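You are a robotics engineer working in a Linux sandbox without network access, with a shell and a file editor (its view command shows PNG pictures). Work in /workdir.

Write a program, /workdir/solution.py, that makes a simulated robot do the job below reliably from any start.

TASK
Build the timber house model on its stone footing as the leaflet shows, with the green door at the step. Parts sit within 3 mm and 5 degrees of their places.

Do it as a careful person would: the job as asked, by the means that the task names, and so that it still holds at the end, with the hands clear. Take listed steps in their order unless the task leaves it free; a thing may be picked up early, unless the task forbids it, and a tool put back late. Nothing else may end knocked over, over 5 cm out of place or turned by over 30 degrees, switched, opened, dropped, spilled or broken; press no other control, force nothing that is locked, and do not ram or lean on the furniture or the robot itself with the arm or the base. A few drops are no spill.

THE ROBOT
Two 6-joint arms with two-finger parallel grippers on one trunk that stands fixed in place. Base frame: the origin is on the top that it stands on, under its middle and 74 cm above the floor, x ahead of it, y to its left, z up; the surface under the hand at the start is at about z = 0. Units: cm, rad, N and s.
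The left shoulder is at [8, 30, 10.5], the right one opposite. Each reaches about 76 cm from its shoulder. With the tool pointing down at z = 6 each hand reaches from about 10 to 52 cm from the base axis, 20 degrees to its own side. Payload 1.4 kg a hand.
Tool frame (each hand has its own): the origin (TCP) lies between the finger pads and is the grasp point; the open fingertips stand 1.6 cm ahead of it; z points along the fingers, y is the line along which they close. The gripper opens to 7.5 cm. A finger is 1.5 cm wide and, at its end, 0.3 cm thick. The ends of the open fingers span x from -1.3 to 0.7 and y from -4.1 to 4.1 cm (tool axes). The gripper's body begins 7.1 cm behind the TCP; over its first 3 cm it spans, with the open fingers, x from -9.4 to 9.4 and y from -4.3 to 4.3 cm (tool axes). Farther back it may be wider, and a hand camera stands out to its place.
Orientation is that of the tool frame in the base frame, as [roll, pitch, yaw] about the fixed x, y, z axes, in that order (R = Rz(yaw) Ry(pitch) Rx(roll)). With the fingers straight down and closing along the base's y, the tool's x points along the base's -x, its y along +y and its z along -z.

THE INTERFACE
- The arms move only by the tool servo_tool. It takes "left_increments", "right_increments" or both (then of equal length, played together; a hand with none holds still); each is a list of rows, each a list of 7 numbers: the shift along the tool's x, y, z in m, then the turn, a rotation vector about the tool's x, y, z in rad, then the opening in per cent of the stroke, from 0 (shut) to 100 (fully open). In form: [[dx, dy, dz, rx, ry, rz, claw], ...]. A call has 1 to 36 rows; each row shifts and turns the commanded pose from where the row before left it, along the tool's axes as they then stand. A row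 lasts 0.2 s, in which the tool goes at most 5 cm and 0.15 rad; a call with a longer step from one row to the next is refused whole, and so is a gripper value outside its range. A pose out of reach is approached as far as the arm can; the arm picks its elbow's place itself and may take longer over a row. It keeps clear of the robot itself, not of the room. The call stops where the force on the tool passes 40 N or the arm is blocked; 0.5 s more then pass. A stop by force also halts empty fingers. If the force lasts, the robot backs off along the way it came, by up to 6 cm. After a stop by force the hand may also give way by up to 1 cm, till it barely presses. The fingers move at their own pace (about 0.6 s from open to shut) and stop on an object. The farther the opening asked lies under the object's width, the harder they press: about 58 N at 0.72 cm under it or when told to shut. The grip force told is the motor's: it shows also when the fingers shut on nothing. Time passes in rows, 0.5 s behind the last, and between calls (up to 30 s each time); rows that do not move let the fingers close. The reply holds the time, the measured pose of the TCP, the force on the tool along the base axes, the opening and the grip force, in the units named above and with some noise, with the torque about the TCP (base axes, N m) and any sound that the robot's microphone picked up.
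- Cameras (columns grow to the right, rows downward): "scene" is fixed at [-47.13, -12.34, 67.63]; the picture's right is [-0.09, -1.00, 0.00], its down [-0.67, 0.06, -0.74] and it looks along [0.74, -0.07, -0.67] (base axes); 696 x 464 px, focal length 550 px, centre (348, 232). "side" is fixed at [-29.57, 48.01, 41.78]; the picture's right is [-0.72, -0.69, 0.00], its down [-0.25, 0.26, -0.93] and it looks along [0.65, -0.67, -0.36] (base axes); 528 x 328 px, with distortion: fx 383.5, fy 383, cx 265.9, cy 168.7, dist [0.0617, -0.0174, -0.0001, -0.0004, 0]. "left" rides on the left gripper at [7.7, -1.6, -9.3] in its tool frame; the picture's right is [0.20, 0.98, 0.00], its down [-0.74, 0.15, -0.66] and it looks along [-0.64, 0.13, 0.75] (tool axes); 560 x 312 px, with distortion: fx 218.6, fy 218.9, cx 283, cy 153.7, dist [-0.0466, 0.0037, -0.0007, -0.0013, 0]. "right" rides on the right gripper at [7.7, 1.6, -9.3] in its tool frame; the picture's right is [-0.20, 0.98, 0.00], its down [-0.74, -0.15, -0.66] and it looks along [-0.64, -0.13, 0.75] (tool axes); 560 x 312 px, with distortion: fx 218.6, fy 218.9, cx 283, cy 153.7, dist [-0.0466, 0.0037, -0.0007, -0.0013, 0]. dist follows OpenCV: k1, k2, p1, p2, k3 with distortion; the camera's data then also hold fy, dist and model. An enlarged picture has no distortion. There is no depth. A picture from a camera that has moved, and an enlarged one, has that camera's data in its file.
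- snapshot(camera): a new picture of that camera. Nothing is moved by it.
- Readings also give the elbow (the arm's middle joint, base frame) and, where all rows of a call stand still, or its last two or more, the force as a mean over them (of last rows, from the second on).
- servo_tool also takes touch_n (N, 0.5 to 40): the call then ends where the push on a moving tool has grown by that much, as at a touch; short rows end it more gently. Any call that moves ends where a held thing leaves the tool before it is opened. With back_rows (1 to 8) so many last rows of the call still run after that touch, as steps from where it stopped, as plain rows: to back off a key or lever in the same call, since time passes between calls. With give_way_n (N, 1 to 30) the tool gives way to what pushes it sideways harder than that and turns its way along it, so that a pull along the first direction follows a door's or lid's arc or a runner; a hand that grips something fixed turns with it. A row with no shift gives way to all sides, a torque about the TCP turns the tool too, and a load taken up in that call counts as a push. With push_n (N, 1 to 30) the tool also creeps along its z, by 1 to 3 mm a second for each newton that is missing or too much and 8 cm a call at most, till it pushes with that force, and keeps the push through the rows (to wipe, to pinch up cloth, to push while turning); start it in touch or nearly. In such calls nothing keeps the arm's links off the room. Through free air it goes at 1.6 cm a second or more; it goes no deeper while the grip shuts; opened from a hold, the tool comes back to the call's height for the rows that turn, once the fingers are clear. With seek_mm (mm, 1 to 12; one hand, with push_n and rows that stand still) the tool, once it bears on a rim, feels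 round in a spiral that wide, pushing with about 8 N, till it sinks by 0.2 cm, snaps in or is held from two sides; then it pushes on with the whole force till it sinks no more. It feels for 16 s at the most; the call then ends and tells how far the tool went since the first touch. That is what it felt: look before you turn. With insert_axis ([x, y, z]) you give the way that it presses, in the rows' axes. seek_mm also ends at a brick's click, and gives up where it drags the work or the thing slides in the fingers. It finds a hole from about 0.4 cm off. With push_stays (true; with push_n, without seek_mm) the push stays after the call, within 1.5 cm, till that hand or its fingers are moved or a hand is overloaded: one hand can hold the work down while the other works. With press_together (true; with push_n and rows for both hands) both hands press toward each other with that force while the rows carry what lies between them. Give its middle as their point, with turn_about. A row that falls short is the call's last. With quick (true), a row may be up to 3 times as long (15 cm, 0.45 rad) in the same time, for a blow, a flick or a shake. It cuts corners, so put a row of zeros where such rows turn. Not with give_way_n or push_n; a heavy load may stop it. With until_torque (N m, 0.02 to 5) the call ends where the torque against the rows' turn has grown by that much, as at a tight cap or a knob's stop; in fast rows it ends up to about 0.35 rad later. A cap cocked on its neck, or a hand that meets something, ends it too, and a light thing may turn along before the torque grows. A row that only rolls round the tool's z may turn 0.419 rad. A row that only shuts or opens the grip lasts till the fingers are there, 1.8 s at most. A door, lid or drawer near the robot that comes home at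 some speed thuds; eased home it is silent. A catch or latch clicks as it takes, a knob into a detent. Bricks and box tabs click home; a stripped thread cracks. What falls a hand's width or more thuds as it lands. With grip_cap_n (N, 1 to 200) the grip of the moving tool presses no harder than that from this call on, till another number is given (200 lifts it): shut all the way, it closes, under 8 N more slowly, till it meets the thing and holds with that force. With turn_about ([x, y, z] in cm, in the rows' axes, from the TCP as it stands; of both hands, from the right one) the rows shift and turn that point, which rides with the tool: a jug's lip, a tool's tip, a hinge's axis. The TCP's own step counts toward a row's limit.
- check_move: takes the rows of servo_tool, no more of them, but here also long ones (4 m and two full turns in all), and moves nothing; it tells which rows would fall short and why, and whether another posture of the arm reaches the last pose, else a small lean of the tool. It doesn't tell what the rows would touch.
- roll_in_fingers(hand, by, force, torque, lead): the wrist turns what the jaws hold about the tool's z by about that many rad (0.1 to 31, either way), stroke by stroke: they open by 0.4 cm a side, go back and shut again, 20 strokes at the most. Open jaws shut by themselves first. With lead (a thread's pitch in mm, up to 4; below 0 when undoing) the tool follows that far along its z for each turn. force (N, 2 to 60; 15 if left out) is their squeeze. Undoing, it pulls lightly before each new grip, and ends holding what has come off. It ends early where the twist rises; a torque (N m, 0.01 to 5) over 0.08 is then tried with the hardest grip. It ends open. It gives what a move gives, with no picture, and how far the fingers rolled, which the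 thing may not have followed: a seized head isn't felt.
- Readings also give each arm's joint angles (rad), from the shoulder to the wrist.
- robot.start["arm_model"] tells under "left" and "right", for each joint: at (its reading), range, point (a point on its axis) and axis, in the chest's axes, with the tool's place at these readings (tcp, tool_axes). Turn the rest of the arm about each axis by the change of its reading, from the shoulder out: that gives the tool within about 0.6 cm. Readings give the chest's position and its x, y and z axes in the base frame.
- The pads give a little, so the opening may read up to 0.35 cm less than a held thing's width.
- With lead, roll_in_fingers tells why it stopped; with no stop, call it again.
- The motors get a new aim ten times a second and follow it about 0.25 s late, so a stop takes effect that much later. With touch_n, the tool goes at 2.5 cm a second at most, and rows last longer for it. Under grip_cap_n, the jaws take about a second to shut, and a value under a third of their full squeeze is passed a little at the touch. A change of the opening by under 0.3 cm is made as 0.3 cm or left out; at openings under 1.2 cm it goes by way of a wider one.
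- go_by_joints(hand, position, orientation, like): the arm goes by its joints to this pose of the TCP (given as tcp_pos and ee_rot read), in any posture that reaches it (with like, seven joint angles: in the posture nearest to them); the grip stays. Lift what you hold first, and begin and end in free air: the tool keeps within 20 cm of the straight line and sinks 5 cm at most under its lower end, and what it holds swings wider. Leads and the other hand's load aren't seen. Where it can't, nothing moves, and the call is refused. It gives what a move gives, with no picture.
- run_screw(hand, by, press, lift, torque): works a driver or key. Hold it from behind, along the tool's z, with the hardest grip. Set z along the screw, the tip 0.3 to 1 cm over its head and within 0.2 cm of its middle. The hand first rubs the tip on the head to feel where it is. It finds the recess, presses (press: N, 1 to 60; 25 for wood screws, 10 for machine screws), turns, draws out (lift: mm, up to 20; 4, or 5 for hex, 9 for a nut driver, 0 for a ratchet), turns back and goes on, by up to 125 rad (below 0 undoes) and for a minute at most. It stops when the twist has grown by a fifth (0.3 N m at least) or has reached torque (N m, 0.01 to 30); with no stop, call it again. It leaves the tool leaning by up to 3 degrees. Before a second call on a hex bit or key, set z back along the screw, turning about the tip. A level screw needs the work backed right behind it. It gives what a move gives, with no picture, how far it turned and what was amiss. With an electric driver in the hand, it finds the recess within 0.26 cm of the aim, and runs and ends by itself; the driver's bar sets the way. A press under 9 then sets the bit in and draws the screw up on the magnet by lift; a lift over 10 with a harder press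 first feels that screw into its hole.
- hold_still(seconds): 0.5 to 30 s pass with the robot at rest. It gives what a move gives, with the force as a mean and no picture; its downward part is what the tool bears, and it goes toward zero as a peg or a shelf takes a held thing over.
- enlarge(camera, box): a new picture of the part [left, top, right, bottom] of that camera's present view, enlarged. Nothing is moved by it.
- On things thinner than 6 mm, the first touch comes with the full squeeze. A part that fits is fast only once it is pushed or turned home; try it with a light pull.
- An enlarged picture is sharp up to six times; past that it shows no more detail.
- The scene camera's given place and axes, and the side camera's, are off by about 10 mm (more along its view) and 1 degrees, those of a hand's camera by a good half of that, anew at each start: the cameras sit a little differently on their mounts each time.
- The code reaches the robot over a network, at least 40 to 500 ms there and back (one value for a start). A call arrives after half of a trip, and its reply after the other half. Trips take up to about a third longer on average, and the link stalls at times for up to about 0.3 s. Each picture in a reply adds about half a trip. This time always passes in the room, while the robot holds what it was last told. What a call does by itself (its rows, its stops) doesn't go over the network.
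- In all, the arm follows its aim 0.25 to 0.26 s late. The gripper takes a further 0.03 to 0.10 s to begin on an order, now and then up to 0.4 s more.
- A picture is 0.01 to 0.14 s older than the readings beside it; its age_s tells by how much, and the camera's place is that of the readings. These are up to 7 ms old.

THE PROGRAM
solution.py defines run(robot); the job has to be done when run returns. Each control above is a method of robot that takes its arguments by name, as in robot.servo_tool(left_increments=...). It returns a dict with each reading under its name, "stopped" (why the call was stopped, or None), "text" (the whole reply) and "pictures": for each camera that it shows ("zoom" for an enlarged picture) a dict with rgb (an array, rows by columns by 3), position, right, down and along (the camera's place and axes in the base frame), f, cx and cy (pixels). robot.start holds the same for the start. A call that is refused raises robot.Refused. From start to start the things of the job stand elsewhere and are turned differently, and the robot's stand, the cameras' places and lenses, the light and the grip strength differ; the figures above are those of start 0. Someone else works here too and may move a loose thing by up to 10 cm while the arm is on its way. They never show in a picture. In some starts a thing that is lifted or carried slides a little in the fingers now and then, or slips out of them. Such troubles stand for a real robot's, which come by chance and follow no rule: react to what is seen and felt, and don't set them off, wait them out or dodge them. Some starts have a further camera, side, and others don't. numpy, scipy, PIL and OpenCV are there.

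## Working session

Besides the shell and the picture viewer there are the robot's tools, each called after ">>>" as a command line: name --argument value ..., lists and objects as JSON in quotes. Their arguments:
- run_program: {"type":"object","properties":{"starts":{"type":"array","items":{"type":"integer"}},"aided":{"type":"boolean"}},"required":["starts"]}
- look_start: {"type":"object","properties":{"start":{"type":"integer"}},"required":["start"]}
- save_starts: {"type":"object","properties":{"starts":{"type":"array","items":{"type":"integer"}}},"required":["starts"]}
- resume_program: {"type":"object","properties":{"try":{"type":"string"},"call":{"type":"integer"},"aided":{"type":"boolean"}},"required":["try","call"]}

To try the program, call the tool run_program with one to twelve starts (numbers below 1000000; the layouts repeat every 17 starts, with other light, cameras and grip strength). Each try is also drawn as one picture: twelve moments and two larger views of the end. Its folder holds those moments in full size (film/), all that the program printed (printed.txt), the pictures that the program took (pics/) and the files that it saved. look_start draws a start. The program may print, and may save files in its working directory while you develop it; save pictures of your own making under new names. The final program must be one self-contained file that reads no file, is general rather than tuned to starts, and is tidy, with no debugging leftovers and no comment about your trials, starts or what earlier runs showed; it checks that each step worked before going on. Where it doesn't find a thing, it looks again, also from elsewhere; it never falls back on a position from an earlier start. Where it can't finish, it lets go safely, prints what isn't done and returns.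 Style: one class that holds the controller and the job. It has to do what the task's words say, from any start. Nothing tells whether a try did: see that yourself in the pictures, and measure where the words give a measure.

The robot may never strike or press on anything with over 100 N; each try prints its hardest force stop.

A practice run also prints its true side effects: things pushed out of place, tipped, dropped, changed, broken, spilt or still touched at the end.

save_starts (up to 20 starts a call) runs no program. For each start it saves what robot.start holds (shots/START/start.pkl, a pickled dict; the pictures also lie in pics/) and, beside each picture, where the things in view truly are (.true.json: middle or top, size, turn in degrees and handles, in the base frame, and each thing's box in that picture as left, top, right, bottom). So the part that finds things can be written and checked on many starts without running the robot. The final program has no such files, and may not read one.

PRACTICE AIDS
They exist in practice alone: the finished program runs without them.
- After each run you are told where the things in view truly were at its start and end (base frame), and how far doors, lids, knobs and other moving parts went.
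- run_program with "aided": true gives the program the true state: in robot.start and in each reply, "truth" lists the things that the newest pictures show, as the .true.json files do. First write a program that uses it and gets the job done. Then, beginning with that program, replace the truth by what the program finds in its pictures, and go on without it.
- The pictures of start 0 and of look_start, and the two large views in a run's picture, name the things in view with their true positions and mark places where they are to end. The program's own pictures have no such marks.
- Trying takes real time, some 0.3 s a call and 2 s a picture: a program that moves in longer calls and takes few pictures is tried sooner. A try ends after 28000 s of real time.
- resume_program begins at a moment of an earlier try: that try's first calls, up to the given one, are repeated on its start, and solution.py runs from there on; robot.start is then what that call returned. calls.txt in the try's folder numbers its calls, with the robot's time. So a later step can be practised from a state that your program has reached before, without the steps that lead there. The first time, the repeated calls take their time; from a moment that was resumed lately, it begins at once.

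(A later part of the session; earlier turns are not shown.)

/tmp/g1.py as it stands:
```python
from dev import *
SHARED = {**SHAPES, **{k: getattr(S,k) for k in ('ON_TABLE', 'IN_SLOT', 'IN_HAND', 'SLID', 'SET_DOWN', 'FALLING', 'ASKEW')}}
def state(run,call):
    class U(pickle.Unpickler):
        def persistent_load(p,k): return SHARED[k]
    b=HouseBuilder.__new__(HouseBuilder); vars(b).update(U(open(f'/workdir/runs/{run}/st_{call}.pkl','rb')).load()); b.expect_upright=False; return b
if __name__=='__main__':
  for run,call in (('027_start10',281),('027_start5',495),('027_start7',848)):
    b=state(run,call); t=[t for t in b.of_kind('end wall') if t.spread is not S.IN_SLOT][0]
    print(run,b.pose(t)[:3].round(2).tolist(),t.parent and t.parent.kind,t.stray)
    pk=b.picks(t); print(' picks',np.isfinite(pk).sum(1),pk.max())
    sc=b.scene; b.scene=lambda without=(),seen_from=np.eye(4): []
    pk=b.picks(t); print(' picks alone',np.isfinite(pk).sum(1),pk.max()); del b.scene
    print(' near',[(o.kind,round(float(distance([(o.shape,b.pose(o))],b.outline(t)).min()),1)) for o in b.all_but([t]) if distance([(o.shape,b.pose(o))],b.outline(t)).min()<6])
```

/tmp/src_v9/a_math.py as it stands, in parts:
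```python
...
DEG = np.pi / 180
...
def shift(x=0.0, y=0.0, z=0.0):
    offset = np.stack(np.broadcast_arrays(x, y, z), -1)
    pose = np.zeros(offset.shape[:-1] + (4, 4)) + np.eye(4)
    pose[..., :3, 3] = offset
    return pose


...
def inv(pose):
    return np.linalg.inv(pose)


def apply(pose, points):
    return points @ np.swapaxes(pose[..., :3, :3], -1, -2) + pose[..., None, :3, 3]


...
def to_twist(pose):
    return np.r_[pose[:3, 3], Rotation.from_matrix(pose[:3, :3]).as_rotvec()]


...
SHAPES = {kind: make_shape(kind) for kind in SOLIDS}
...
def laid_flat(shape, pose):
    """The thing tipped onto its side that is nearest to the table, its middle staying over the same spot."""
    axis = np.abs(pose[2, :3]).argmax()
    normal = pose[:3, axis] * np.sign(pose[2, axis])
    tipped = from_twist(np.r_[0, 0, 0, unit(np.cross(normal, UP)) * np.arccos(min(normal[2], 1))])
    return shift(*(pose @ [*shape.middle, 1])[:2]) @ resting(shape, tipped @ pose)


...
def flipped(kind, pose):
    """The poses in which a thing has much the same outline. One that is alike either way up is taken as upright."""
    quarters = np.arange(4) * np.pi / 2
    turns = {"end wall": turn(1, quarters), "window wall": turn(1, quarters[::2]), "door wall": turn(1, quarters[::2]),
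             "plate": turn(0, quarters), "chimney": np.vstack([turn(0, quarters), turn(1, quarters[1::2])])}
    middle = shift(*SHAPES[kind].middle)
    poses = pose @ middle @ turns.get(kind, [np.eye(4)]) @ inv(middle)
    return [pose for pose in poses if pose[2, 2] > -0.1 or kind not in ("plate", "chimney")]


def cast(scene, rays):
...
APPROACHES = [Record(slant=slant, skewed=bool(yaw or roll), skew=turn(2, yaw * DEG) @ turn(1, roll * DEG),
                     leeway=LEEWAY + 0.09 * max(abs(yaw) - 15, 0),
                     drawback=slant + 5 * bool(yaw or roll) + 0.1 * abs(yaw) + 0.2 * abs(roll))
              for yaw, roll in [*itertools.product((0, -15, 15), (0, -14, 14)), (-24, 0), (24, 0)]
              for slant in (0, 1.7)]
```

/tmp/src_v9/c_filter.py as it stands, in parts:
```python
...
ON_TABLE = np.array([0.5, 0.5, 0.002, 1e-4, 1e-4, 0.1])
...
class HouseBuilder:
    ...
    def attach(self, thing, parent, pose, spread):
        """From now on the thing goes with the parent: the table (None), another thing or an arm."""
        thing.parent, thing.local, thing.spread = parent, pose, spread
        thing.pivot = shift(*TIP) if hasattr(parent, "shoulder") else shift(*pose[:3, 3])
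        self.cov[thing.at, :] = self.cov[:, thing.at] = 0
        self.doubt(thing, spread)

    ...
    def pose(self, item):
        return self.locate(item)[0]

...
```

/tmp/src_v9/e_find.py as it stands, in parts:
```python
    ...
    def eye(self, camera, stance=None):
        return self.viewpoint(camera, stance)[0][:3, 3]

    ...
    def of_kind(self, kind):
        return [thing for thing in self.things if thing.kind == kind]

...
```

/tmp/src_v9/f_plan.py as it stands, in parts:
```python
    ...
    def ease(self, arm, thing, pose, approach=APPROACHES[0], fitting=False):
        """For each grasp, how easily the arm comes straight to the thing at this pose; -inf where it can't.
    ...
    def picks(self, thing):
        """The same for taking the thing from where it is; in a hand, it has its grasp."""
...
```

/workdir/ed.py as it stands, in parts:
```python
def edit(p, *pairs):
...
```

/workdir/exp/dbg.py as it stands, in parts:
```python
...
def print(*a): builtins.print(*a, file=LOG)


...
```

>>> run_program --starts '[136,133,129,130,131,132,134,135,120,121,122,123]'

```text
start 136: the program ran to its end; ended at 1449 s after 952 calls; force stops 0; side effects: none; picture: runs/037_start136/film.png
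truly, at the start (base frame, cm): stone footing middle [26.8, -14.1, 1.3], turned -40.0 degrees; corner post middle [10.8, -15.2, 4.9], turned -28.0 degrees; corner post middle [-7.4, -19.5, 1.0], turned -59.0 degrees; corner post middle [7.3, -8.6, 4.9], turned -19.0 degrees; corner post middle [-8.7, -7.5, 4.9], turned 81.0 degrees; window wall middle [10.4, 6.6, 3.9], turned 48.0 degrees; end wall middle [14.5, 3.0, 3.9], turned 48.0 degrees; end wall middle [6.3, 10.3, 3.9], turned 48.0 degrees; door wall middle [2.2, 13.9, 3.9], turned 48.0 degrees; wall plate middle [28.9, -37.5, 0.5], turned -29.0 degrees; wall plate middle [21.3, -38.1, 0.5], turned -46.0 degrees; gable middle [43.3, -21.4, 2.3], turned -50.0 degrees; gable middle [48.3, -27.3, 2.3], turned -39.0 degrees; ridge beam middle [40.3, -34.9, 2.6], turned -48.0 degrees; roof middle [67.1, -28.9, 3.2], turned -39.0 degrees; chimney middle [44.1, -47.4, 1.5], turned -79.0 degrees
truly, at the end (base frame, cm): stone footing middle [26.8, -14.1, 1.3], turned -40.0 degrees; corner post middle [24.7, -7.2, 5.7], turned -128.0 degrees; corner post middle [28.8, -21.0, 5.7], turned 50.0 degrees; corner post middle [34.0, -14.8, 5.7], turned 140.0 degrees; corner post middle [19.6, -13.3, 5.7], turned -40.0 degrees; window wall middle [29.4, -11.0, 5.3], turned 140.0 degrees; end wall middle [31.3, -17.9, 5.3], turned 50.0 degrees; end wall middle [22.2, -10.3, 5.3], turned 50.0 degrees; door wall middle [24.2, -17.2, 5.3], turned -40.0 degrees; wall plate middle [24.2, -17.1, 9.1], turned 140.0 degrees; wall plate middle [29.3, -11.0, 9.1], turned 140.0 degrees; gable middle [31.3, -17.9, 11.9], turned -40.0 degrees; gable middle [22.1, -10.2, 11.9], turned -40.0 degrees; ridge beam middle [26.7, -14.0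, 15.0], turned -40.0 degrees; roof middle [26.7, -14.0, 13.0], turned -40.0 degrees; chimney middle [26.7, -14.0, 17.7], turned -40.0 degrees
The house is built. END troubles 0 call 952 clock 1449 cpu 330

start 133: the program ran to its end; ended at 1241 s after 946 calls; force stops 0; side effects: none; picture: runs/037_start133/film.png
truly, at the start (base frame, cm): stone footing middle [30.2, -13.0, 1.3], turned -36.0 degrees; corner post middle [12.1, -19.0, 4.9], turned -56.0 degrees; corner post middle [2.4, -9.2, 4.9], turned 13.0 degrees; corner post middle [1.1, -17.6, 4.9], turned -6.0 degrees; corner post middle [-2.0, -12.1, 4.9], turned 65.0 degrees; window wall middle [11.9, 4.6, 3.9], turned 38.0 degrees; end wall middle [15.4, 0.3, 3.9], turned 38.0 degrees; end wall middle [8.5, 8.9, 3.9], turned 38.0 degrees; door wall middle [5.1, 13.2, 3.9], turned 38.0 degrees; wall plate middle [26.5, -46.3, 0.5], turned -10.0 degrees; wall plate middle [29.3, -34.2, 0.5], turned -34.0 degrees; gable middle [42.9, -22.4, 2.3], turned -58.0 degrees; gable middle [48.7, -28.7, 2.3], turned -48.0 degrees; ridge beam middle [42.9, -36.8, 2.6], turned -45.0 degrees; roof middle [66.8, -29.8, 3.2], turned -49.0 degrees; chimney middle [56.5, -46.3, 1.5], turned -81.0 degrees
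truly, at the end (base frame, cm): stone footing middle [30.2, -13.0, 1.3], turned -36.0 degrees; corner post middle [27.8, -6.3, 5.7], turned -126.0 degrees; corner post middle [37.4, -13.3, 5.7], turned 144.0 degrees; corner post middle [23.0, -12.8, 5.7], turned -36.0 degrees; corner post middle [32.7, -19.8, 5.7], turned 54.0 degrees; window wall middle [32.7, -9.8, 5.3], turned 144.0 degrees; end wall middle [35.1, -16.6, 5.3], turned 54.0 degrees; end wall middle [25.5, -9.5, 5.3], turned 54.0 degrees; door wall middle [27.9, -16.4, 5.3], turned -36.0 degrees; wall plate middle [27.9, -16.3, 9.1], turned 144.0 degrees; wall plate middle [32.6, -9.8, 9.1], turned 144.0 degrees; gable middle [35.1, -16.5, 11.9], turned -36.0 degrees; gable middle [25.4, -9.5, 11.9], turned -36.0 degrees; ridge beam middle [30.2, -13.0, 15.0], turned 144.0 degrees; roof middle [30.2, -13.0, 13.0], turned -36.0 degrees; chimney middle [30.2, -13.0, 17.7], turned -36.0 degrees
The house is built. END troubles 1 call 946 clock 1241 cpu 317

start 129: the program ran to its end; ended at 1413 s after 992 calls; force stops 0; side effects: none; picture: runs/037_start129/film.png
truly, at the start (base frame, cm): stone footing middle [36.2, 15.8, 1.3], turned -56.0 degrees; corner post middle [29.0, 33.2, 4.9], turned -80.0 degrees; corner post middle [23.0, 34.8, 4.9], turned -15.0 degrees; corner post middle [28.6, 41.6, 4.9], turned -60.0 degrees; corner post middle [13.0, 47.0, 4.9], turned -27.0 degrees; window wall middle [37.3, 42.2, 3.9], turned 2.0 degrees; end wall middle [37.5, 36.7, 3.9], turned 2.0 degrees; end wall middle [37.2, 47.7, 3.9], turned 2.0 degrees; door wall middle [37.0, 53.2, 3.9], turned 2.0 degrees; wall plate middle [15.0, -0.6, 0.5], turned -104.0 degrees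; wall plate middle [22.4, -6.7, 0.5], turned -101.0 degrees; gable middle [37.9, -2.3, 2.3], turned -90.0 degrees; gable middle [37.7, -8.6, 2.3], turned -90.0 degrees; ridge beam middle [28.7, -9.2, 2.6], turned -85.0 degrees; roof middle [46.9, -23.2, 3.2], turned -66.0 degrees; chimney middle [18.0, -22.6, 1.5], turned -118.0 degrees
truly, at the end (base frame, cm): stone footing middle [36.2, 15.8, 1.3], turned -56.0 degrees; corner post middle [36.2, 8.6, 5.7], turned 33.0 degrees; corner post middle [36.3, 23.0, 5.7], turned -147.0 degrees; corner post middle [29.6, 18.6, 5.7], turned -56.0 degrees; corner post middle [42.8, 13.0, 5.7], turned 124.0 degrees; window wall middle [39.6, 18.0, 5.3], turned -57.0 degrees; end wall middle [32.9, 20.8, 5.3], turned 33.0 degrees; end wall middle [39.5, 10.8, 5.3], turned 33.0 degrees; door wall middle [32.9, 13.6, 5.3], turned -57.0 degrees; wall plate middle [32.9, 13.6, 9.1], turned -57.0 degrees; wall plate middle [39.5, 18.0, 9.1], turned -57.0 degrees; gable middle [32.9, 20.8, 11.9], turned -57.0 degrees; gable middle [39.5, 10.7, 11.9], turned -57.0 degrees; ridge beam middle [36.2, 15.8, 15.0], turned -57.0 degrees; roof middle [36.2, 15.8, 13.0], turned -57.0 degrees; chimney middle [36.2, 15.8, 17.7], turned -57.0 degrees
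The house is built. END troubles 1 call 992 clock 1412 cpu 334

start 130: the program ran to its end; ended at 1396 s after 999 calls; force stops 0; side effects: none; picture: runs/037_start130/film.png
truly, at the start (base frame, cm): stone footing middle [39.2, 13.1, 1.3], turned -100.0 degrees; corner post middle [19.1, 17.6, 4.9], turned -65.0 degrees; corner post middle [21.0, 26.0, 4.9], turned -19.0 degrees; corner post middle [25.7, 30.3, 4.9], turned -64.0 degrees; corner post middle [12.8, 35.6, 4.9], turned 0.0 degrees; window wall middle [38.3, 38.4, 3.9], turned -8.0 degrees; end wall middle [37.5, 32.9, 3.9], turned -8.0 degrees; end wall middle [39.1, 43.8, 3.9], turned -8.0 degrees; door wall middle [39.9, 49.3, 3.9], turned -8.0 degrees; wall plate middle [17.6, -8.0, 0.5], turned -97.0 degrees; wall plate middle [24.7, -13.7, 0.5], turned -90.0 degrees; gable middle [38.9, -1.2, 2.3], turned -91.0 degrees; gable middle [37.5, -6.3, 2.3], turned -105.0 degrees; ridge beam middle [28.8, -12.7, 2.6], turned -89.0 degrees; roof middle [48.5, -24.0, 3.2], turned -80.0 degrees; chimney middle [36.2, -27.2, 1.5], turned -60.0 degrees
truly, at the end (base frame, cm): stone footing middle [39.2, 13.1, 1.3], turned -100.0 degrees; corner post middle [42.0, 6.5, 5.7], turned 79.0 degrees; corner post middle [44.2, 18.3, 5.7], turned 170.0 degrees; corner post middle [36.3, 19.8, 5.7], turned -100.0 degrees; corner post middle [34.2, 8.0, 5.7], turned -10.0 degrees; window wall middle [43.2, 12.4, 5.3], turned -100.0 degrees; end wall middle [40.2, 19.1, 5.3], turned -11.0 degrees; end wall middle [38.1, 7.2, 5.3], turned -10.0 degrees; door wall middle [35.2, 13.8, 5.3], turned -101.0 degrees; wall plate middle [43.1, 12.4, 9.1], turned 79.0 degrees; wall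 plate middle [35.2, 13.8, 9.1], turned -100.0 degrees; gable middle [40.2, 19.0, 11.9], turned -101.0 degrees; gable middle [38.0, 7.2, 11.9], turned -101.0 degrees; ridge beam middle [39.1, 13.1, 15.0], turned -100.0 degrees; roof middle [39.1, 13.2, 13.0], turned 80.0 degrees; chimney middle [39.1, 13.1, 17.7], turned 79.0 degrees
The house is built. END troubles 1 call 999 clock 1396 cpu 344

start 131: the program ran to its end; ended at 1336 s after 903 calls; force stops 0; side effects: none; picture: runs/037_start131/film.png
truly, at the start (base frame, cm): stone footing middle [40.8, 14.6, 1.3], turned -95.0 degrees; corner post middle [27.6, 23.8, 4.9], turned -66.0 degrees; corner post middle [28.0, 32.3, 4.9], turned 0.0 degrees; corner post middle [17.9, 43.6, 4.9], turned -122.0 degrees; corner post middle [14.6, 50.6, 4.9], turned 13.0 degrees; window wall middle [41.4, 39.4, 3.9], turned 32.0 degrees; end wall middle [44.3, 34.7, 3.9], turned 32.0 degrees; end wall middle [38.5, 44.0, 3.9], turned 32.0 degrees; door wall middle [35.6, 48.7, 3.9], turned 32.0 degrees; wall plate middle [11.3, -2.9, 0.5], turned -87.0 degrees; wall plate middle [21.4, -0.7, 0.5], turned -56.0 degrees; gable middle [43.7, -0.8, 2.3], turned -82.0 degrees; gable middle [42.3, -8.0, 2.3], turned -97.0 degrees; ridge beam middle [31.8, -8.1, 2.6], turned -87.0 degrees; roof middle [48.7, -21.4, 3.2], turned -97.0 degrees; chimney middle [16.6, -14.6, 1.5], turned -101.0 degrees
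truly, at the end (base frame, cm): stone footing middle [40.8, 14.6, 1.3], turned -95.0 degrees; corner post middle [36.2, 9.0, 5.7], turned -5.0 degrees; corner post middle [44.2, 8.2, 5.7], turned 85.0 degrees; corner post middle [37.3, 20.9, 5.7], turned -94.0 degrees; corner post middle [45.3, 20.2, 5.7], turned 175.0 degrees; window wall middle [44.8, 14.2, 5.3], turned -95.0 degrees; end wall middle [41.3, 20.6, 5.3], turned -5.0 degrees; end wall middle [40.2, 8.7, 5.3], turned -5.0 degrees; door wall middle [36.8, 14.9, 5.3], turned -96.0 degrees; wall plate middle [36.8, 15.0, 9.1], turned 85.0 degrees; gable middle [41.3, 20.6, 11.9], turned -95.0 degrees; gable middle [40.2, 8.6, 11.9], turned -95.0 degrees; ridge beam middle [40.7, 14.6, 15.0], turned -95.0 degrees; roof middle [40.8, 14.6, 13.0], turned -95.0 degrees; chimney middle [40.7, 14.5, 17.7], turned -5.0 degrees; wall holder middle [39.9, 41.7, 1.1], turned -59.0 degrees
The house is built. END troubles 0 call 903 clock 1336 cpu 301

start 132: the program ran to its end; ended at 1380 s after 984 calls; force stops 0; side effects: none; picture: runs/037_start132/film.png
truly, at the start (base frame, cm): stone footing middle [37.9, 17.7, 1.3], turned -98.0 degrees; corner post middle [23.1, 25.1, 4.9], turned -96.0 degrees; corner post middle [20.8, 31.6, 4.9], turned -15.0 degrees; corner post middle [27.4, 46.5, 4.9], turned -97.0 degrees; corner post middle [20.8, 38.2, 4.9], turned -10.0 degrees; window wall middle [39.1, 42.2, 3.9], turned -2.0 degrees; end wall middle [38.9, 36.7, 3.9], turned -2.0 degrees; end wall middle [39.3, 47.7, 3.9], turned -2.0 degrees; door wall middle [39.5, 53.2, 3.9], turned -2.0 degrees; wall plate middle [18.3, -13.1, 0.5], turned -89.0 degrees; wall plate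 middle [26.3, -6.4, 0.5], turned -82.0 degrees; gable middle [40.9, -0.2, 2.3], turned -84.0 degrees; gable middle [39.0, -6.0, 2.3], turned -105.0 degrees; ridge beam middle [30.7, -4.7, 2.6], turned -90.0 degrees; roof middle [45.7, -20.5, 3.2], turned -87.0 degrees; chimney middle [32.7, -25.9, 1.5], turned -124.0 degrees
truly, at the end (base frame, cm): stone footing middle [37.9, 17.7, 1.3], turned -98.0 degrees; corner post middle [41.1, 11.1, 5.7], turned 82.0 degrees; corner post middle [34.9, 24.2, 5.7], turned -97.0 degrees; corner post middle [42.8, 23.0, 5.7], turned 172.0 degrees; corner post middle [33.2, 12.3, 5.7], turned -9.0 degrees; window wall middle [42.0, 17.1, 5.3], turned -98.0 degrees; end wall middle [38.8, 23.6, 5.3], turned -8.0 degrees; end wall middle [37.1, 11.7, 5.3], turned -8.0 degrees; door wall middle [34.0, 18.3, 5.3], turned -98.0 degrees; wall plate middle [34.0, 18.3, 9.1], turned -98.0 degrees; wall plate middle [41.9, 17.1, 9.1], turned -98.0 degrees; gable middle [38.8, 23.6, 11.9], turned -98.0 degrees; gable middle [37.1, 11.7, 11.9], turned -98.0 degrees; ridge beam middle [37.9, 17.7, 15.0], turned -98.0 degrees; roof middle [37.9, 17.8, 13.0], turned -98.0 degrees; chimney middle [38.0, 17.8, 17.7], turned -98.0 degrees
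The house is built. END troubles 0 call 984 clock 1380 cpu 291

start 134: the program ran to its end; ended at 2225 s after 1472 calls; force stops 0; side effects: none; picture: runs/037_start134/film.png
truly, at the start (base frame, cm): stone footing middle [40.3, -2.6, 1.3], turned -90.0 degrees; corner post middle [21.6, 13.8, 4.9], turned -104.0 degrees; corner post middle [22.9, 18.8, 4.9], turned 31.0 degrees; corner post middle [13.1, 18.6, 4.9], turned -112.0 degrees; corner post middle [18.9, 32.2, 4.9], turned 7.0 degrees; window wall middle [40.9, 20.2, 3.9], turned -13.0 degrees; end wall middle [39.7, 14.9, 3.9], turned -13.0 degrees; end wall middle [42.2, 25.6, 3.9], turned -13.0 degrees; door wall middle [43.5, 30.9, 3.9], turned -13.0 degrees; wall plate middle [20.0, -18.7, 0.5], turned -97.0 degrees; wall plate middle [24.7, -28.0, 0.5], turned -90.0 degrees; gable middle [39.3, -21.8, 2.3], turned -81.0 degrees; gable middle [39.1, -28.2, 2.3], turned -94.0 degrees; ridge beam middle [30.0, -26.1, 2.6], turned -88.0 degrees; roof middle [45.1, -41.4, 3.2], turned -78.0 degrees; chimney middle [30.9, -38.2, 1.5], turned -111.0 degrees
truly, at the end (base frame, cm): stone footing middle [40.3, -2.6, 1.3], turned -90.0 degrees; corner post middle [36.3, -8.6, 5.7], turned 0.0 degrees; corner post middle [44.3, -8.6, 5.7], turned 90.0 degrees; corner post middle [44.2, 3.5, 5.7], turned -179.0 degrees; corner post middle [36.2, 3.4, 5.7], turned -89.0 degrees; window wall middle [44.2, -2.6, 5.3], turned -90.0 degrees; end wall middle [40.3, -8.6, 5.3], turned -179.0 degrees; end wall middle [40.2, 3.4, 5.3], turned 0.0 degrees; door wall middle [36.3, -2.6, 5.3], turned -89.0 degrees; wall plate middle [44.3, -2.5, 9.1], turned 90.0 degrees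; wall plate middle [36.3, -2.6, 9.1], turned -89.0 degrees; gable middle [40.2, 3.5, 11.9], turned -90.0 degrees; gable middle [40.3, -8.6, 11.9], turned -90.0 degrees; ridge beam middle [40.2, -2.5, 15.0], turned -89.0 degrees; roof middle [40.2, -2.5, 13.0], turned 91.0 degrees; chimney middle [40.2, -2.5, 17.7], turned -180.0 degrees
The house is built. END troubles 8 call 1472 clock 2224 cpu 902

start 135: the program ran to its end; ended at 1514 s after 948 calls; force stops 0; side effects: none; picture: runs/037_start135/film.png
truly, at the start (base frame, cm): stone footing middle [36.0, 14.1, 1.3], turned -83.0 degrees; corner post middle [29.5, 30.2, 4.9], turned -60.0 degrees; corner post middle [24.2, 30.7, 4.9], turned 15.0 degrees; corner post middle [19.2, 40.4, 4.9], turned -62.0 degrees; corner post middle [18.5, 53.1, 4.9], turned 9.0 degrees; window wall middle [41.1, 39.9, 3.9], turned 9.0 degrees; end wall middle [42.0, 34.4, 3.9], turned 9.0 degrees; end wall middle [40.3, 45.3, 3.9], turned 9.0 degrees; door wall middle [39.5, 50.7, 3.9], turned 9.0 degrees; wall plate middle [15.0, -7.0, 0.5], turned -72.0 degrees; wall plate middle [23.8, -7.1, 0.5], turned -88.0 degrees; gable middle [41.0, -1.9, 2.3], turned -91.0 degrees; gable middle [38.0, -8.0, 2.3], turned -79.0 degrees; ridge beam middle [28.9, -6.3, 2.6], turned -88.0 degrees; roof middle [43.2, -22.6, 3.2], turned -76.0 degrees; chimney middle [23.9, -18.5, 1.5], turned -113.0 degrees
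truly, at the end (base frame, cm): stone footing middle [36.0, 14.1, 1.3], turned -83.0 degrees; corner post middle [39.3, 20.5, 5.7], turned -173.0 degrees; corner post middle [32.8, 7.7, 5.7], turned 6.0 degrees; corner post middle [40.7, 8.6, 5.7], turned 97.0 degrees; corner post middle [31.4, 19.7, 5.7], turned -83.0 degrees; window wall middle [40.0, 14.5, 5.3], turned -84.0 degrees; end wall middle [35.4, 20.0, 5.3], turned 6.0 degrees; end wall middle [36.8, 8.1, 5.3], turned 6.0 degrees; door wall middle [32.1, 13.7, 5.3], turned -83.0 degrees; wall plate middle [32.1, 13.6, 9.1], turned -84.0 degrees; wall plate middle [40.1, 14.6, 9.1], turned -84.0 degrees; gable middle [35.4, 20.1, 11.9], turned -83.0 degrees; gable middle [36.8, 8.1, 11.9], turned -84.0 degrees; ridge beam middle [36.1, 14.1, 15.0], turned -83.0 degrees; roof middle [36.1, 14.1, 13.0], turned -83.0 degrees; chimney middle [36.1, 14.1, 17.7], turned 6.0 degrees
The house is built. END troubles 0 call 948 clock 1514 cpu 293

start 120: the program ran to its end; ended at 1491 s after 931 calls; force stops 0; side effects: none; picture: runs/037_start120/film.png
truly, at the start (base frame, cm): stone footing middle [39.0, 16.9, 1.3], turned -84.0 degrees; corner post middle [19.9, 22.0, 4.9], turned -87.0 degrees; corner post middle [16.4, 36.2, 4.9], turned -14.0 degrees; corner post middle [23.6, 40.5, 4.9], turned -120.0 degrees; corner post middle [28.9, 56.3, 4.9], turned 4.0 degrees; window wall middle [35.9, 37.7, 3.9], turned -25.0 degrees; end wall middle [33.6, 32.7, 3.9], turned -25.0 degrees; end wall middle [38.2, 42.7, 3.9], turned -25.0 degrees; door wall middle [40.6, 47.7, 3.9], turned -25.0 degrees; wall plate middle [13.9, 3.0, 0.5], turned -104.0 degrees; wall plate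 middle [21.9, -12.1, 0.5], turned -90.0 degrees; gable middle [37.8, 0.1, 2.3], turned -90.0 degrees; gable middle [37.3, -6.6, 2.3], turned -115.0 degrees; ridge beam middle [29.5, -8.0, 2.6], turned -90.0 degrees; roof middle [44.4, -20.6, 3.2], turned -88.0 degrees; chimney middle [26.6, -24.2, 1.5], turned -78.0 degrees
truly, at the end (base frame, cm): stone footing middle [39.0, 16.9, 1.3], turned -84.0 degrees; corner post middle [35.7, 10.5, 5.7], turned 6.0 degrees; corner post middle [34.5, 22.5, 5.7], turned -84.0 degrees; corner post middle [43.7, 11.3, 5.7], turned 96.0 degrees; corner post middle [42.4, 23.2, 5.7], turned -174.0 degrees; window wall middle [43.1, 17.3, 5.3], turned -84.0 degrees; end wall middle [38.4, 22.8, 5.3], turned 5.0 degrees; end wall middle [39.7, 10.9, 5.3], turned 6.0 degrees; door wall middle [35.1, 16.5, 5.3], turned -84.0 degrees; wall plate middle [43.1, 17.2, 9.1], turned 96.0 degrees; wall plate middle [35.1, 16.5, 9.1], turned -85.0 degrees; gable middle [38.5, 22.8, 11.9], turned -84.0 degrees; gable middle [39.7, 10.8, 11.9], turned -84.0 degrees; ridge beam middle [39.1, 16.8, 15.0], turned -84.0 degrees; roof middle [39.1, 16.9, 13.0], turned -84.0 degrees; chimney middle [39.1, 16.8, 17.7], turned 6.0 degrees
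The house is built. END troubles 0 call 931 clock 1491 cpu 291

start 121: the program ran to its end; ended at 1474 s after 1052 calls; force stops 0; side effects: none; picture: runs/037_start121/film.png
truly, at the start (base frame, cm): stone footing middle [33.0, 16.0, 1.3], turned -82.0 degrees; corner post middle [22.2, 29.7, 4.9], turned -108.0 degrees; corner post middle [16.7, 28.9, 4.9], turned 38.0 degrees; corner post middle [17.4, 39.3, 4.9], turned -73.0 degrees; corner post middle [20.2, 48.8, 4.9], turned -23.0 degrees; window wall middle [39.9, 42.8, 3.9], turned 6.0 degrees; end wall middle [40.6, 37.3, 3.9], turned 6.0 degrees; end wall middle [39.3, 48.3, 3.9], turned 6.0 degrees; door wall middle [38.7, 53.7, 3.9], turned 6.0 degrees; wall plate middle [12.5, 5.4, 0.5], turned -95.0 degrees; wall plate middle [19.2, -2.4, 0.5], turned -88.0 degrees; gable middle [40.8, -0.4, 2.3], turned -87.0 degrees; gable middle [41.4, -6.6, 2.3], turned -89.0 degrees; ridge beam middle [31.5, -12.8, 2.6], turned -77.0 degrees; roof middle [49.6, -20.4, 3.2], turned -123.0 degrees; chimney middle [35.1, -26.0, 1.5], turned -111.0 degrees
truly, at the end (base frame, cm): stone footing middle [33.0, 16.0, 1.3], turned -82.0 degrees; corner post middle [37.8, 10.6, 5.7], turned 98.0 degrees; corner post middle [28.2, 21.4, 5.7], turned -82.0 degrees; corner post middle [36.2, 22.5, 5.7], turned -173.0 degrees; corner post middle [29.9, 9.5, 5.7], turned 6.0 degrees; window wall middle [37.0, 16.6, 5.3], turned -82.0 degrees; end wall middle [32.3, 22.0, 5.3], turned 8.0 degrees; end wall middle [33.9, 10.1, 5.3], turned 8.0 degrees; door wall middle [29.1, 15.5, 5.3], turned -82.0 degrees; wall plate middle [37.0, 16.6, 9.1], turned 98.0 degrees; wall plate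 middle [29.1, 15.5, 9.1], turned -82.0 degrees; gable middle [32.2, 22.0, 11.9], turned -82.0 degrees; gable middle [33.8, 10.0, 11.9], turned -82.0 degrees; ridge beam middle [33.0, 16.0, 15.0], turned -82.0 degrees; roof middle [33.0, 16.0, 13.0], turned -82.0 degrees; chimney middle [33.0, 16.0, 17.7], turned -83.0 degrees
The house is built. END troubles 2 call 1052 clock 1474 cpu 337

start 122: the program ran to its end; ended at 1416 s after 945 calls; force stops 0; side effects: none; picture: runs/037_start122/film.png
truly, at the start (base frame, cm): stone footing middle [35.0, 16.6, 1.3], turned -105.0 degrees; corner post middle [21.8, 31.1, 4.9], turned -75.0 degrees; corner post middle [25.2, 37.7, 4.9], turned -28.0 degrees; corner post middle [19.0, 46.4, 4.9], turned -94.0 degrees; corner post middle [21.9, 50.6, 4.9], turned -1.0 degrees; window wall middle [34.6, 38.4, 3.9], turned -7.0 degrees; end wall middle [33.9, 32.9, 3.9], turned -7.0 degrees; end wall middle [35.2, 43.9, 3.9], turned -7.0 degrees; door wall middle [35.8, 49.3, 3.9], turned -7.0 degrees; wall plate middle [9.1, 5.7, 0.5], turned -85.0 degrees; wall plate middle [16.8, -3.2, 0.5], turned -92.0 degrees; gable middle [39.4, -2.2, 2.3], turned -83.0 degrees; gable middle [41.4, -8.7, 2.3], turned -99.0 degrees; ridge beam middle [28.6, -7.8, 2.6], turned -94.0 degrees; roof middle [41.6, -24.7, 3.2], turned -112.0 degrees; chimney middle [23.7, -13.4, 1.5], turned -56.0 degrees
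truly, at the end (base frame, cm): stone footing middle [35.0, 16.6, 1.3], turned -105.0 degrees; corner post middle [32.7, 23.5, 5.7], turned -105.0 degrees; corner post middle [29.6, 11.9, 5.7], turned -15.0 degrees; corner post middle [40.5, 21.4, 5.7], turned 164.0 degrees; corner post middle [37.3, 9.8, 5.7], turned 75.0 degrees; window wall middle [38.9, 15.6, 5.3], turned -105.0 degrees; end wall middle [36.7, 22.5, 5.3], turned -15.0 degrees; end wall middle [33.5, 10.9, 5.3], turned -15.0 degrees; door wall middle [31.2, 17.7, 5.3], turned -105.0 degrees; wall plate middle [38.9, 15.6, 9.1], turned 75.0 degrees; wall plate middle [31.2, 17.7, 9.1], turned 75.0 degrees; gable middle [36.6, 22.5, 11.9], turned -105.0 degrees; gable middle [33.4, 10.9, 11.9], turned -105.0 degrees; ridge beam middle [35.0, 16.7, 15.0], turned -105.0 degrees; roof middle [35.0, 16.7, 13.0], turned -105.0 degrees; chimney middle [35.0, 16.7, 17.7], turned -15.0 degrees
The house is built. END troubles 0 call 945 clock 1416 cpu 284

start 123: the program ran to its end; ended at 1674 s after 1076 calls; force stops 0; side effects: none; picture: runs/037_start123/film.png
truly, at the start (base frame, cm): stone footing middle [37.5, 13.5, 1.3], turned -88.0 degrees; corner post middle [24.6, 28.9, 4.9], turned -124.0 degrees; corner post middle [17.3, 37.4, 4.9], turned 30.0 degrees; corner post middle [16.5, 42.1, 4.9], turned -61.0 degrees; corner post middle [13.7, 48.5, 4.9], turned 32.0 degrees; window wall middle [36.3, 41.1, 3.9], turned -1.0 degrees; end wall middle [36.2, 35.6, 3.9], turned -1.0 degrees; end wall middle [36.4, 46.6, 3.9], turned -1.0 degrees; door wall middle [36.5, 52.1, 3.9], turned -1.0 degrees; wall plate middle [16.8, -9.1, 0.5], turned -54.0 degrees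; wall plate middle [26.4, -9.8, 0.5], turned -90.0 degrees; gable middle [39.3, 0.2, 2.3], turned -89.0 degrees; gable middle [42.5, -10.4, 2.3], turned -87.0 degrees; ridge beam middle [32.3, -10.8, 2.6], turned -74.0 degrees; roof middle [48.1, -23.8, 3.2], turned -77.0 degrees; chimney middle [17.7, -21.9, 1.5], turned -89.0 degrees
truly, at the end (base frame, cm): stone footing middle [37.5, 13.5, 1.3], turned -88.0 degrees; corner post middle [41.7, 7.7, 5.7], turned 92.0 degrees; corner post middle [33.2, 19.4, 5.7], turned -88.0 degrees; corner post middle [41.3, 19.7, 5.7], turned -178.0 degrees; corner post middle [33.7, 7.4, 5.7], turned 2.0 degrees; window wall middle [41.5, 13.7, 5.3], turned -87.0 degrees; end wall middle [37.7, 7.6, 5.3], turned 2.0 degrees; end wall middle [37.2, 19.6, 5.3], turned 2.0 degrees; door wall middle [33.5, 13.4, 5.3], turned -87.0 degrees; wall plate middle [41.5, 13.7, 9.1], turned 92.0 degrees; wall plate middle [33.5, 13.4, 9.1], turned -88.0 degrees; gable middle [37.2, 19.6, 11.9], turned -88.0 degrees; gable middle [37.7, 7.5, 11.9], turned -88.0 degrees; ridge beam middle [37.5, 13.5, 15.0], turned -88.0 degrees; roof middle [37.5, 13.5, 13.0], turned -88.0 degrees; chimney middle [36.2, 1.9, 1.5], turned -22.0 degrees
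Not in place: chimney END troubles 11 call 1076 clock 1674 cpu 342
```

```bash
cd /workdir; for r in runs/037*; do echo "$r: $(grep ^TROUBLE $r/log.txt | cut -c9-60 | uniq -c | tr '\n' ';' | sed 's/  */ /g')"; done; awk '/PLAN 1 chimney pick/{s=1} s' runs/037_start123/log.txt | head -90 | cut -c1-190
```

```text
runs/037_start120: 
runs/037_start121:  1 the left arm was stopped: stopped in row 20 (left ha; 1 the chimney does not go in;
runs/037_start122: 
runs/037_start123:  1 the end wall does not go in; 1 the left arm was stopped: stopped in row 14 (left ha; 9 no grasp brings the chimney to its place;
runs/037_start129:  1 the door wall does not go in;
runs/037_start130:  1 the post does not go in;
runs/037_start131: 
runs/037_start132: 
runs/037_start133:  1 the ridge beam is not where it was;
runs/037_start134:  2 the post has slid in the fingers; 1 the window wall has slid in the fingers; 1 the right arm was stopped: stopped in row 8 (right h; 1 the right arm was stopped: stopped in row 6 (right h; 1 the post is not where it was; 2 the door wall does not go in;
runs/037_start135: 
runs/037_start136: 
PLAN 1 chimney pick left 7.0 [ 18.3 -22.1   0. ] direct 
   approach 0 [0. 0. 0.] True
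      [d173 c924] 
   hover 8.7 0.99
      [d174 c925] 
   hover 15.6 0.99
      steered 0.12 [ -0. -13.   9.  -9.  -2.   0.]
      [d175 c927] 
   hover 14.8 0.96
      steered 0.16 [ 3. -2.  1.  2.  1. -0.]
   picked -0.06 2.17 [0. 0. 1.]
      [d176 c932] 
=== call 932 clock 1412 cpu 305
PLAN 1 chimney place left 3.6 [ 18.5 -22.2   3.2] direct 
   STOPPED stopped in row 14 (left hand): the held thing left the tool; the commanded pose is now the measured one | clock: 1419.6 ; left_tcp_pos: [36.51, 6.99, 22.92] ; left_ee_rot: [-3.103
   SOUND ['heard: thud']
   short [-0.74  0.05  1.46  1.01 -0.32 -0.45] [-0.57  0.01  1.53  1.11 -0.35 -0.57]
TROUBLE the left arm was stopped: stopped in row 14 (left hand): the held thing left the tool; the commanded pose is now the measured one
=== call 939 clock 1424 cpu 305
REVIEW chimney [37.5  5.7 21.4]
chimney [(0.09, [35.7, 2.4]), (0.08, [35.2, 2.8]), (0.07, [32.4, 2.4]), (0.06, [21.9, 8.8])]
      [d177] 
       [35.7  2.4  1.1] (1.4, [(13.8, 0.55)])
      [d178] 
          (2.3, [(13.6, 0.62)])
      [d179] 
       [32.4  2.4  0. ] (-2.9, [(17.3, 0.28)])
      [d180] 
       [21.9  8.8  1.1] (-13.5, [(34.6, 0.06)])
      [d181] 
       [35.   2.3  1.1] (1.6, [(13.8, 0.57)])
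      [d182] 
          (1.9, [(19.2, 0.55)])
      [d183] 
       [38.2  2.1  1.1] (1.4, [(14.0, 0.55)])
      [d184] 
          (1.4, [(12.8, 0.56)])
      [d185] 
   study chimney 2 4.6 0.61
   -> True [36.5  2.1 -0.4] [ 0. -0.  1.]
      [d186 c969] 
TROUBLE no grasp brings the chimney to its place
=== call 970 clock 1483 cpu 320
REVIEW chimney [36.4  2.2 -0.4]
      [d187] 
   study chimney 2 16.2 0.99
   -> True [36.6  2.  -0.4] [ 0. -0.  1.]
TROUBLE no grasp brings the chimney to its place
=== call 983 clock 1506 cpu 323
REVIEW chimney [36.6  2.  -0.4]
      [d188] 
   study chimney 2 15.3 0.98
   -> True [36.6  2.  -0.4] [ 0. -0.  1.]
TROUBLE no grasp brings the chimney to its place
=== call 998 clock 1536 cpu 326
REVIEW chimney [36.6  2.  -0.4]
      [d189] 
   study chimney 2 15.4 0.99
   -> True [36.5  2.  -0.4] [ 0. -0.  1.]
TROUBLE no grasp brings the chimney to its place
=== call 1009 clock 1555 cpu 329
REVIEW chimney [36.5  2.  -0.4]
      [d190] 
   study chimney 2 14.2 0.99
   -> True [36.8  1.9 -0.4] [ 0. -0.  1.]
TROUBLE no grasp brings the chimney to its place
=== call 1022 clock 1578 cpu 332
REVIEW chimney [36.8  1.9 -0.4]
      [d191] 
   study chimney 2 14.5 0.98
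   -> True [36.7  1.9 -0.4] [ 0. -0.  1.]
TROUBLE no grasp brings the chimney to its place
=== call 1035 clock 1600 cpu 334
REVIEW chimney [36.7  1.9 -0.4]
      [d192] 
   study chimney 2 15.7 0.99
   -> True [36.6  1.9 -0.4] [ 0. -0.  1.]
TROUBLE no grasp brings the chimney to its place
=== call 1050 clock 1626 cpu 337
REVIEW chimney [36.6  1.9 -0.4]
      [d193] 
   study chimney 2 15.4 0.99
   -> True [36.5  2.  -0.4] [ 0. -0.  1.]
TROUBLE no grasp brings the chimney to its place
=== call 1061 clock 1644 cpu 340
REVIEW chimney [36.5  2.  -0.4]
      [d194] 
   study chimney 2 15.3 0.99
   -> True [36.6  2.  -0.4] [ 0. -0.  1.]
TROUBLE no grasp brings the chimney to its place
```

```bash
cd /workdir; cat > /tmp/s4.py <<'E'
import sys; sys.path.insert(0,'/tmp')
from m1 import *
b=state('037_start123',983); t=b.of_kind('chimney')[0]; P=b.pose(t); F=b.pose(b.things[0]); print(P,t.parent and t.parent.kind,t.spread,inv(F)@P,np.sqrt(np.diag(b.cov)[t.at]))
def show():
    pk=b.picks(t); print(np.isfinite(pk).sum(1),pk.max(1))
    for a in b.arms:
      for ap in APPROACHES:
        w=b.ease(a,t,b.pose(t),ap)
        if np.isfinite(w).any(): print('  ',a.name,ap.slant,(to_twist(ap.skew)[4:]/DEG).round(),np.isfinite(w).sum(),w.max().round(1))
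show()
b.attach(t,None,laid_flat(t.shape,P),ON_TABLE); print(b.pose(t)); show()
E
./py /tmp/s4.py; ./show 037_start123:187
```

```text
[[ 0.37 -0.93 -0.   36.65]
 [ 0.93  0.37 -0.    2.04]
 [ 0.   -0.    1.   -0.4 ]
 [ 0.    0.    0.    1.  ]] None [0.5 0.5 0.  0.  0.  0.1] [[-0.91 -0.41  0.   11.43]
 [ 0.41 -0.91  0.   -1.67]
 [ 0.    0.    1.   -0.42]
 [ 0.    0.    0.    1.  ]] [0.15 0.15 0.   0.   0.   0.01]
[0 0] [-inf -inf]
[[ 0.37 -0.93  0.   36.65]
 [ 0.93  0.37  0.    2.04]
 [-0.    0.    1.    0.01]
 [ 0.    0.    0.    1.  ]]
[4 2] [-17.03  -4.01]
   left 0 [-14.  15.] 3 -17.0
   left 1.7 [-14.  15.] 4 -18.8
   right 0 [-14.   0.] 1 -9.6
   right 1.7 [-14.   0.] 1 -11.3
   right 0 [ 0. 15.] 2 -4.1
   right 1.7 [ 0. 15.] 2 -5.8
   right 0 [-14.  15.] 2 -7.3
   right 1.7 [-14.  15.] 2 -9.0
   right 0 [ 0. 24.] 2 -4.0
   right 1.7 [ 0. 24.] 2 -5.7
```

View /workdir/v/a.png

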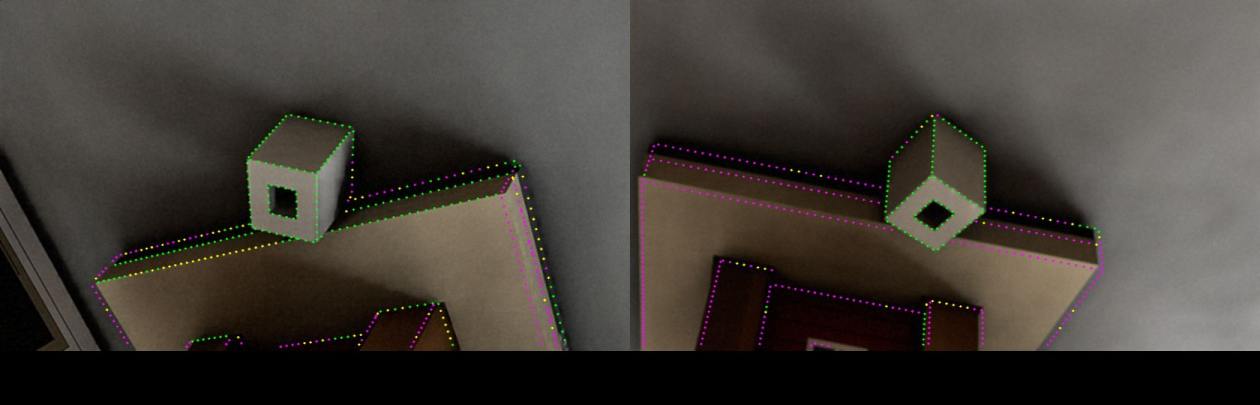

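```bash
cd /workdir; python3 - <<'E'
import sys; sys.path.insert(0,'/workdir')
from ed import edit
edit('/workdir/src/a_math.py',
("""    poses = pose @ middle @ turns.get(kind, [np.eye(4)]) @ inv(middle)
""","""    poses = pose @ middle @ turns.get(kind, [np.eye(4)]) @ inv(middle)
    lowest = apply(poses, SHAPES[kind].corners)[..., 2].min(1)
    poses = shift(z=lowest[0] - lowest) @ poses
"""))
E
grep -E "^PLAN|approach|picked|TROUBLE|REVIEW|   ->|follow|STOPPED" runs/037_start134/log.txt | cut -c1-130 | awk '/^PLAN/{printf "\n%s|", $0; next} {printf "%s |", $0}' | sed 's/   */ /g; s/np.float64//g; s/array//g' | cut -c1-330 | head -48
```

```text
PLAN 15 post pick right 6.9 [13.9 18.7 0. ] direct | approach 0 [0. 0. 0.] True | picked -0.02 1.95 [0. 0. 1.] |
PLAN 15 post place right 3.4 [13.9 18.7 5.2] direct |
PLAN 14 post pick right 3.5 [23.7 18.9 0. ] direct | approach 0 [0. 0. 0.] True | picked 0.02 1.93 [0. 0. 1.] |
PLAN 14 post place right 3.5 [23.7 18.8 5.3] direct |
PLAN 13 post pick left 7.1 [19.8 32.2 -0. ] direct | approach 0 [0. 0. 0.] True | picked -0.08 1.95 [0. 0. 1.] |
PLAN 13 post place left 3.8 [19.8 32.2 6.5] direct |
PLAN 12 post pick left 7.5 [22.5 13.9 0. ] direct | approach 0 [0. 0. 0.] True | picked -0.02 1.95 [0. 0. 1.] |
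PLAN 12 post place left 3.6 [22.3 13.9 6.2] direct | follow -0.4 ((15.2), ([ 0.73, -0.01, 1.12, -0.01, 0.02, -0. ])) |TROUBLE the post has slid in the fingers |
PLAN 12 post place left 0.8 [37. -8.5 3.4] direct | follow -2.0 ((7.8), ([ 0.45, 0.02, 0.96, -0. , 0.01, -0. ])) |TROUBLE the post has slid in the fingers |
PLAN 12 post place left -0.5 [36.9 -8.7 4.1] [17. -6. 0.] |
PLAN 12 post pick right 7.9 [16.9 -5.6 0. ] direct | approach 0 [0. 0. 0.] True | picked -0.15 1.93 [0. 0. 1.] |
PLAN 12 post place right 3.8 [16.8 -5.7 6.4] direct |
PLAN 11 window wall pick left 7.0 [41.8 20.3 0.6] direct | approach 0 [0. 0. 0.] True | picked -0.02 0.55 [0. 0. 1.] |
PLAN 11 window wall place left 3.4 [41.5 20.4 4.1] direct | follow 0.4 ((36.8), ([ 0.35, -0.02, 0.44, -0. , 0.02, 0. ])) |TROUBLE the window wall has slid in the fingers |
PLAN 11 window wall place left 0.3 [45. -2.3 12.3] direct |
PLAN 10 end wall pick left 7.2 [43.1 25.7 0.6] direct | approach 0 [0. 0. 0.] True | picked 0.01 0.53 [0. 0. 1.] |
PLAN 10 end wall place left 3.4 [42.9 25.7 4.3] direct |
PLAN 9 end wall pick left 1.2 [40.5 15. 0.6] direct | approach 0 [0. 0. 0.] True | picked -0.37 0.53 [0. 0. 1.] |
PLAN 9 end wall place left -12.4 [40.3 15.1 4. ] [26. 4. 13.] HANDOVER| picked -0.19 0.55 [ 0.24 -0.84 0.48] |
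PLAN 9 end wall place right -4.5 [27.1 1.7 13.1] direct | STOPPED stopped in row 8 (right hand): the force on the tool changed by as much as was asked; the commanded pose now lies on th |TROUBLE the right arm was stopped: stopped in row 8 (right hand): the force on the tool changed by as much as was asked; the comma |
PLAN 9 end wall place right -9.4 [42.4 -8.6 12.4] direct | STOPPED stopped in row 6 (right hand): the force on the tool changed by as much as was asked; the commanded pose now lies on th |TROUBLE the right arm was stopped: stopped in row 6 (right hand): the force on the tool changed by as much as was asked; the comma |REVIEW win
PLAN 9 end wall place right -10.1 [ 29.2 -30.1 28.2] [24. 2. 8.] HANDOVER| picked -0.04 0.53 [-0.11 0.77 0.63] |
PLAN 10 end wall place left -13.2 [24. 3.9 9.1] [12. -9. 0.] |
PLAN 10 post pick right 6.9 [45.1 -8.4 1. ] direct | approach 0 [0. 0. 0.] True |TROUBLE the post is not where it was |REVIEW post [45.1 -8.5 1. ] | -> True [45.1 -8.5 1.1] [0.01 0.11 0.99] |
PLAN 10 post pick right 6.6 [45.1 -8.5 1.1] direct | approach 0 [0. 0. 0.] True | picked -0.75 1.93 [0.11 0. 0.99] |
PLAN 10 post place right 3.3 [45.9 -8.3 10. ] direct | follow 4.7 ((5.2), ([-0.01, -0.01, 0.02, -0.01, 0.01, -0. ])) | follow 0.3 [] | follow 0.1 [] |REVIEW window wall [45.2 -2.5 2. ] | -> True [44.2 -2.4 1.9] [ 0. -0.01 1. ] |
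PLAN 10 window wall pick right 6.7 [44.2 -2.4 1.9] direct | approach 0 [0. 0. 0.] True | picked -0.55 0.53 [0. 0. 1.] |
PLAN 10 window wall place right 3.2 [44.1 -2.4 12.5] direct |
PLAN 9 end wall pick right 7.5 [11.7 -9.1 0. ] direct | approach 0 [0. 0. 0.] True | picked -0.09 0.53 [0. 0. 1.] |
PLAN 9 end wall place right 3.4 [11.8 -9.2 4.1] direct |
PLAN 8 door wall pick left 7.3 [44.3 31. 0.6] direct | approach 0 [0. 0. 0.] True | picked -0.11 0.53 [0. 0. 1.] |
PLAN 8 door wall place left 3.6 [43.6 31.1 4.8] direct |TROUBLE the door wall does not go in |
PLAN 8 door wall place left 0.6 [36.6 -2.1 12.5] direct |TROUBLE the door wall does not go in |
PLAN 8 door wall place left -2.4 [36.8 -2. 12.4] direct |
PLAN 7 plate pick right 7.1 [ 20.9 -18.6 0. ] direct | approach 0 [0. 0. 0.] True | picked -0.06 1.91 [0. 0. 1.] |
PLAN 7 plate place right 3.2 [ 20.8 -18.6 3.6] direct |
PLAN 6 plate pick right 7.0 [ 25.5 -27.9 0. ] direct | approach 0 [0. 0. 0.] True | picked -0.02 1.91 [0. 0. 1.] |
PLAN 6 plate place right 3.7 [ 25.4 -27.9 3.4] direct |
PLAN 5 gable pick right 6.7 [ 40.1 -21.8 -0. ] direct | approach 0 [0. 0. 0.] True | picked -0.45 0.73 [0. 0. 1.] |
PLAN 5 gable place right 2.1 [ 40. -21.7 3.5] direct | follow -1.1 ((9.5), ([ 0.18, -0. , 0.32, -0. , 0.03, -0. ])) |
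PLAN 4 gable pick right 7.2 [ 39.9 -28.1 -0. ] direct | approach 0 [0. 0. 0.] True | picked -0.18 0.76 [0. 0. 1.] |
PLAN 4 gable place right 3.1 [ 39.7 -28. 3.5] direct | follow -4.2 ((8.3), ([ 0.19, 0. , 0.45, 0. , 0. , -0. ])) |
PLAN 3 ridge beam pick right 6.9 [ 30.8 -26. -0. ] direct | approach 0 [0. 0. 0.] True | picked -0.08 1.13 [0. 0. 1.] |
PLAN 3 ridge beam place right 2.9 [ 30.5 -26. 5.6] direct |
PLAN 2 roof pick right 6.4 [ 45.9 -41.4 0. ] direct | approach 0 [0. 0. 0.] True | picked -0.2 1.78 [0. 0. 1.] |
PLAN 2 roof place right 2.7 [ 45.6 -41.4 2.6] direct |
PLAN 1 chimney pick right 7.2 [ 31.7 -38.1 -0. ] direct | approach 0 [0. 0. 0.] True | picked -0.05 2.16 [0. 0. 1.] |
```

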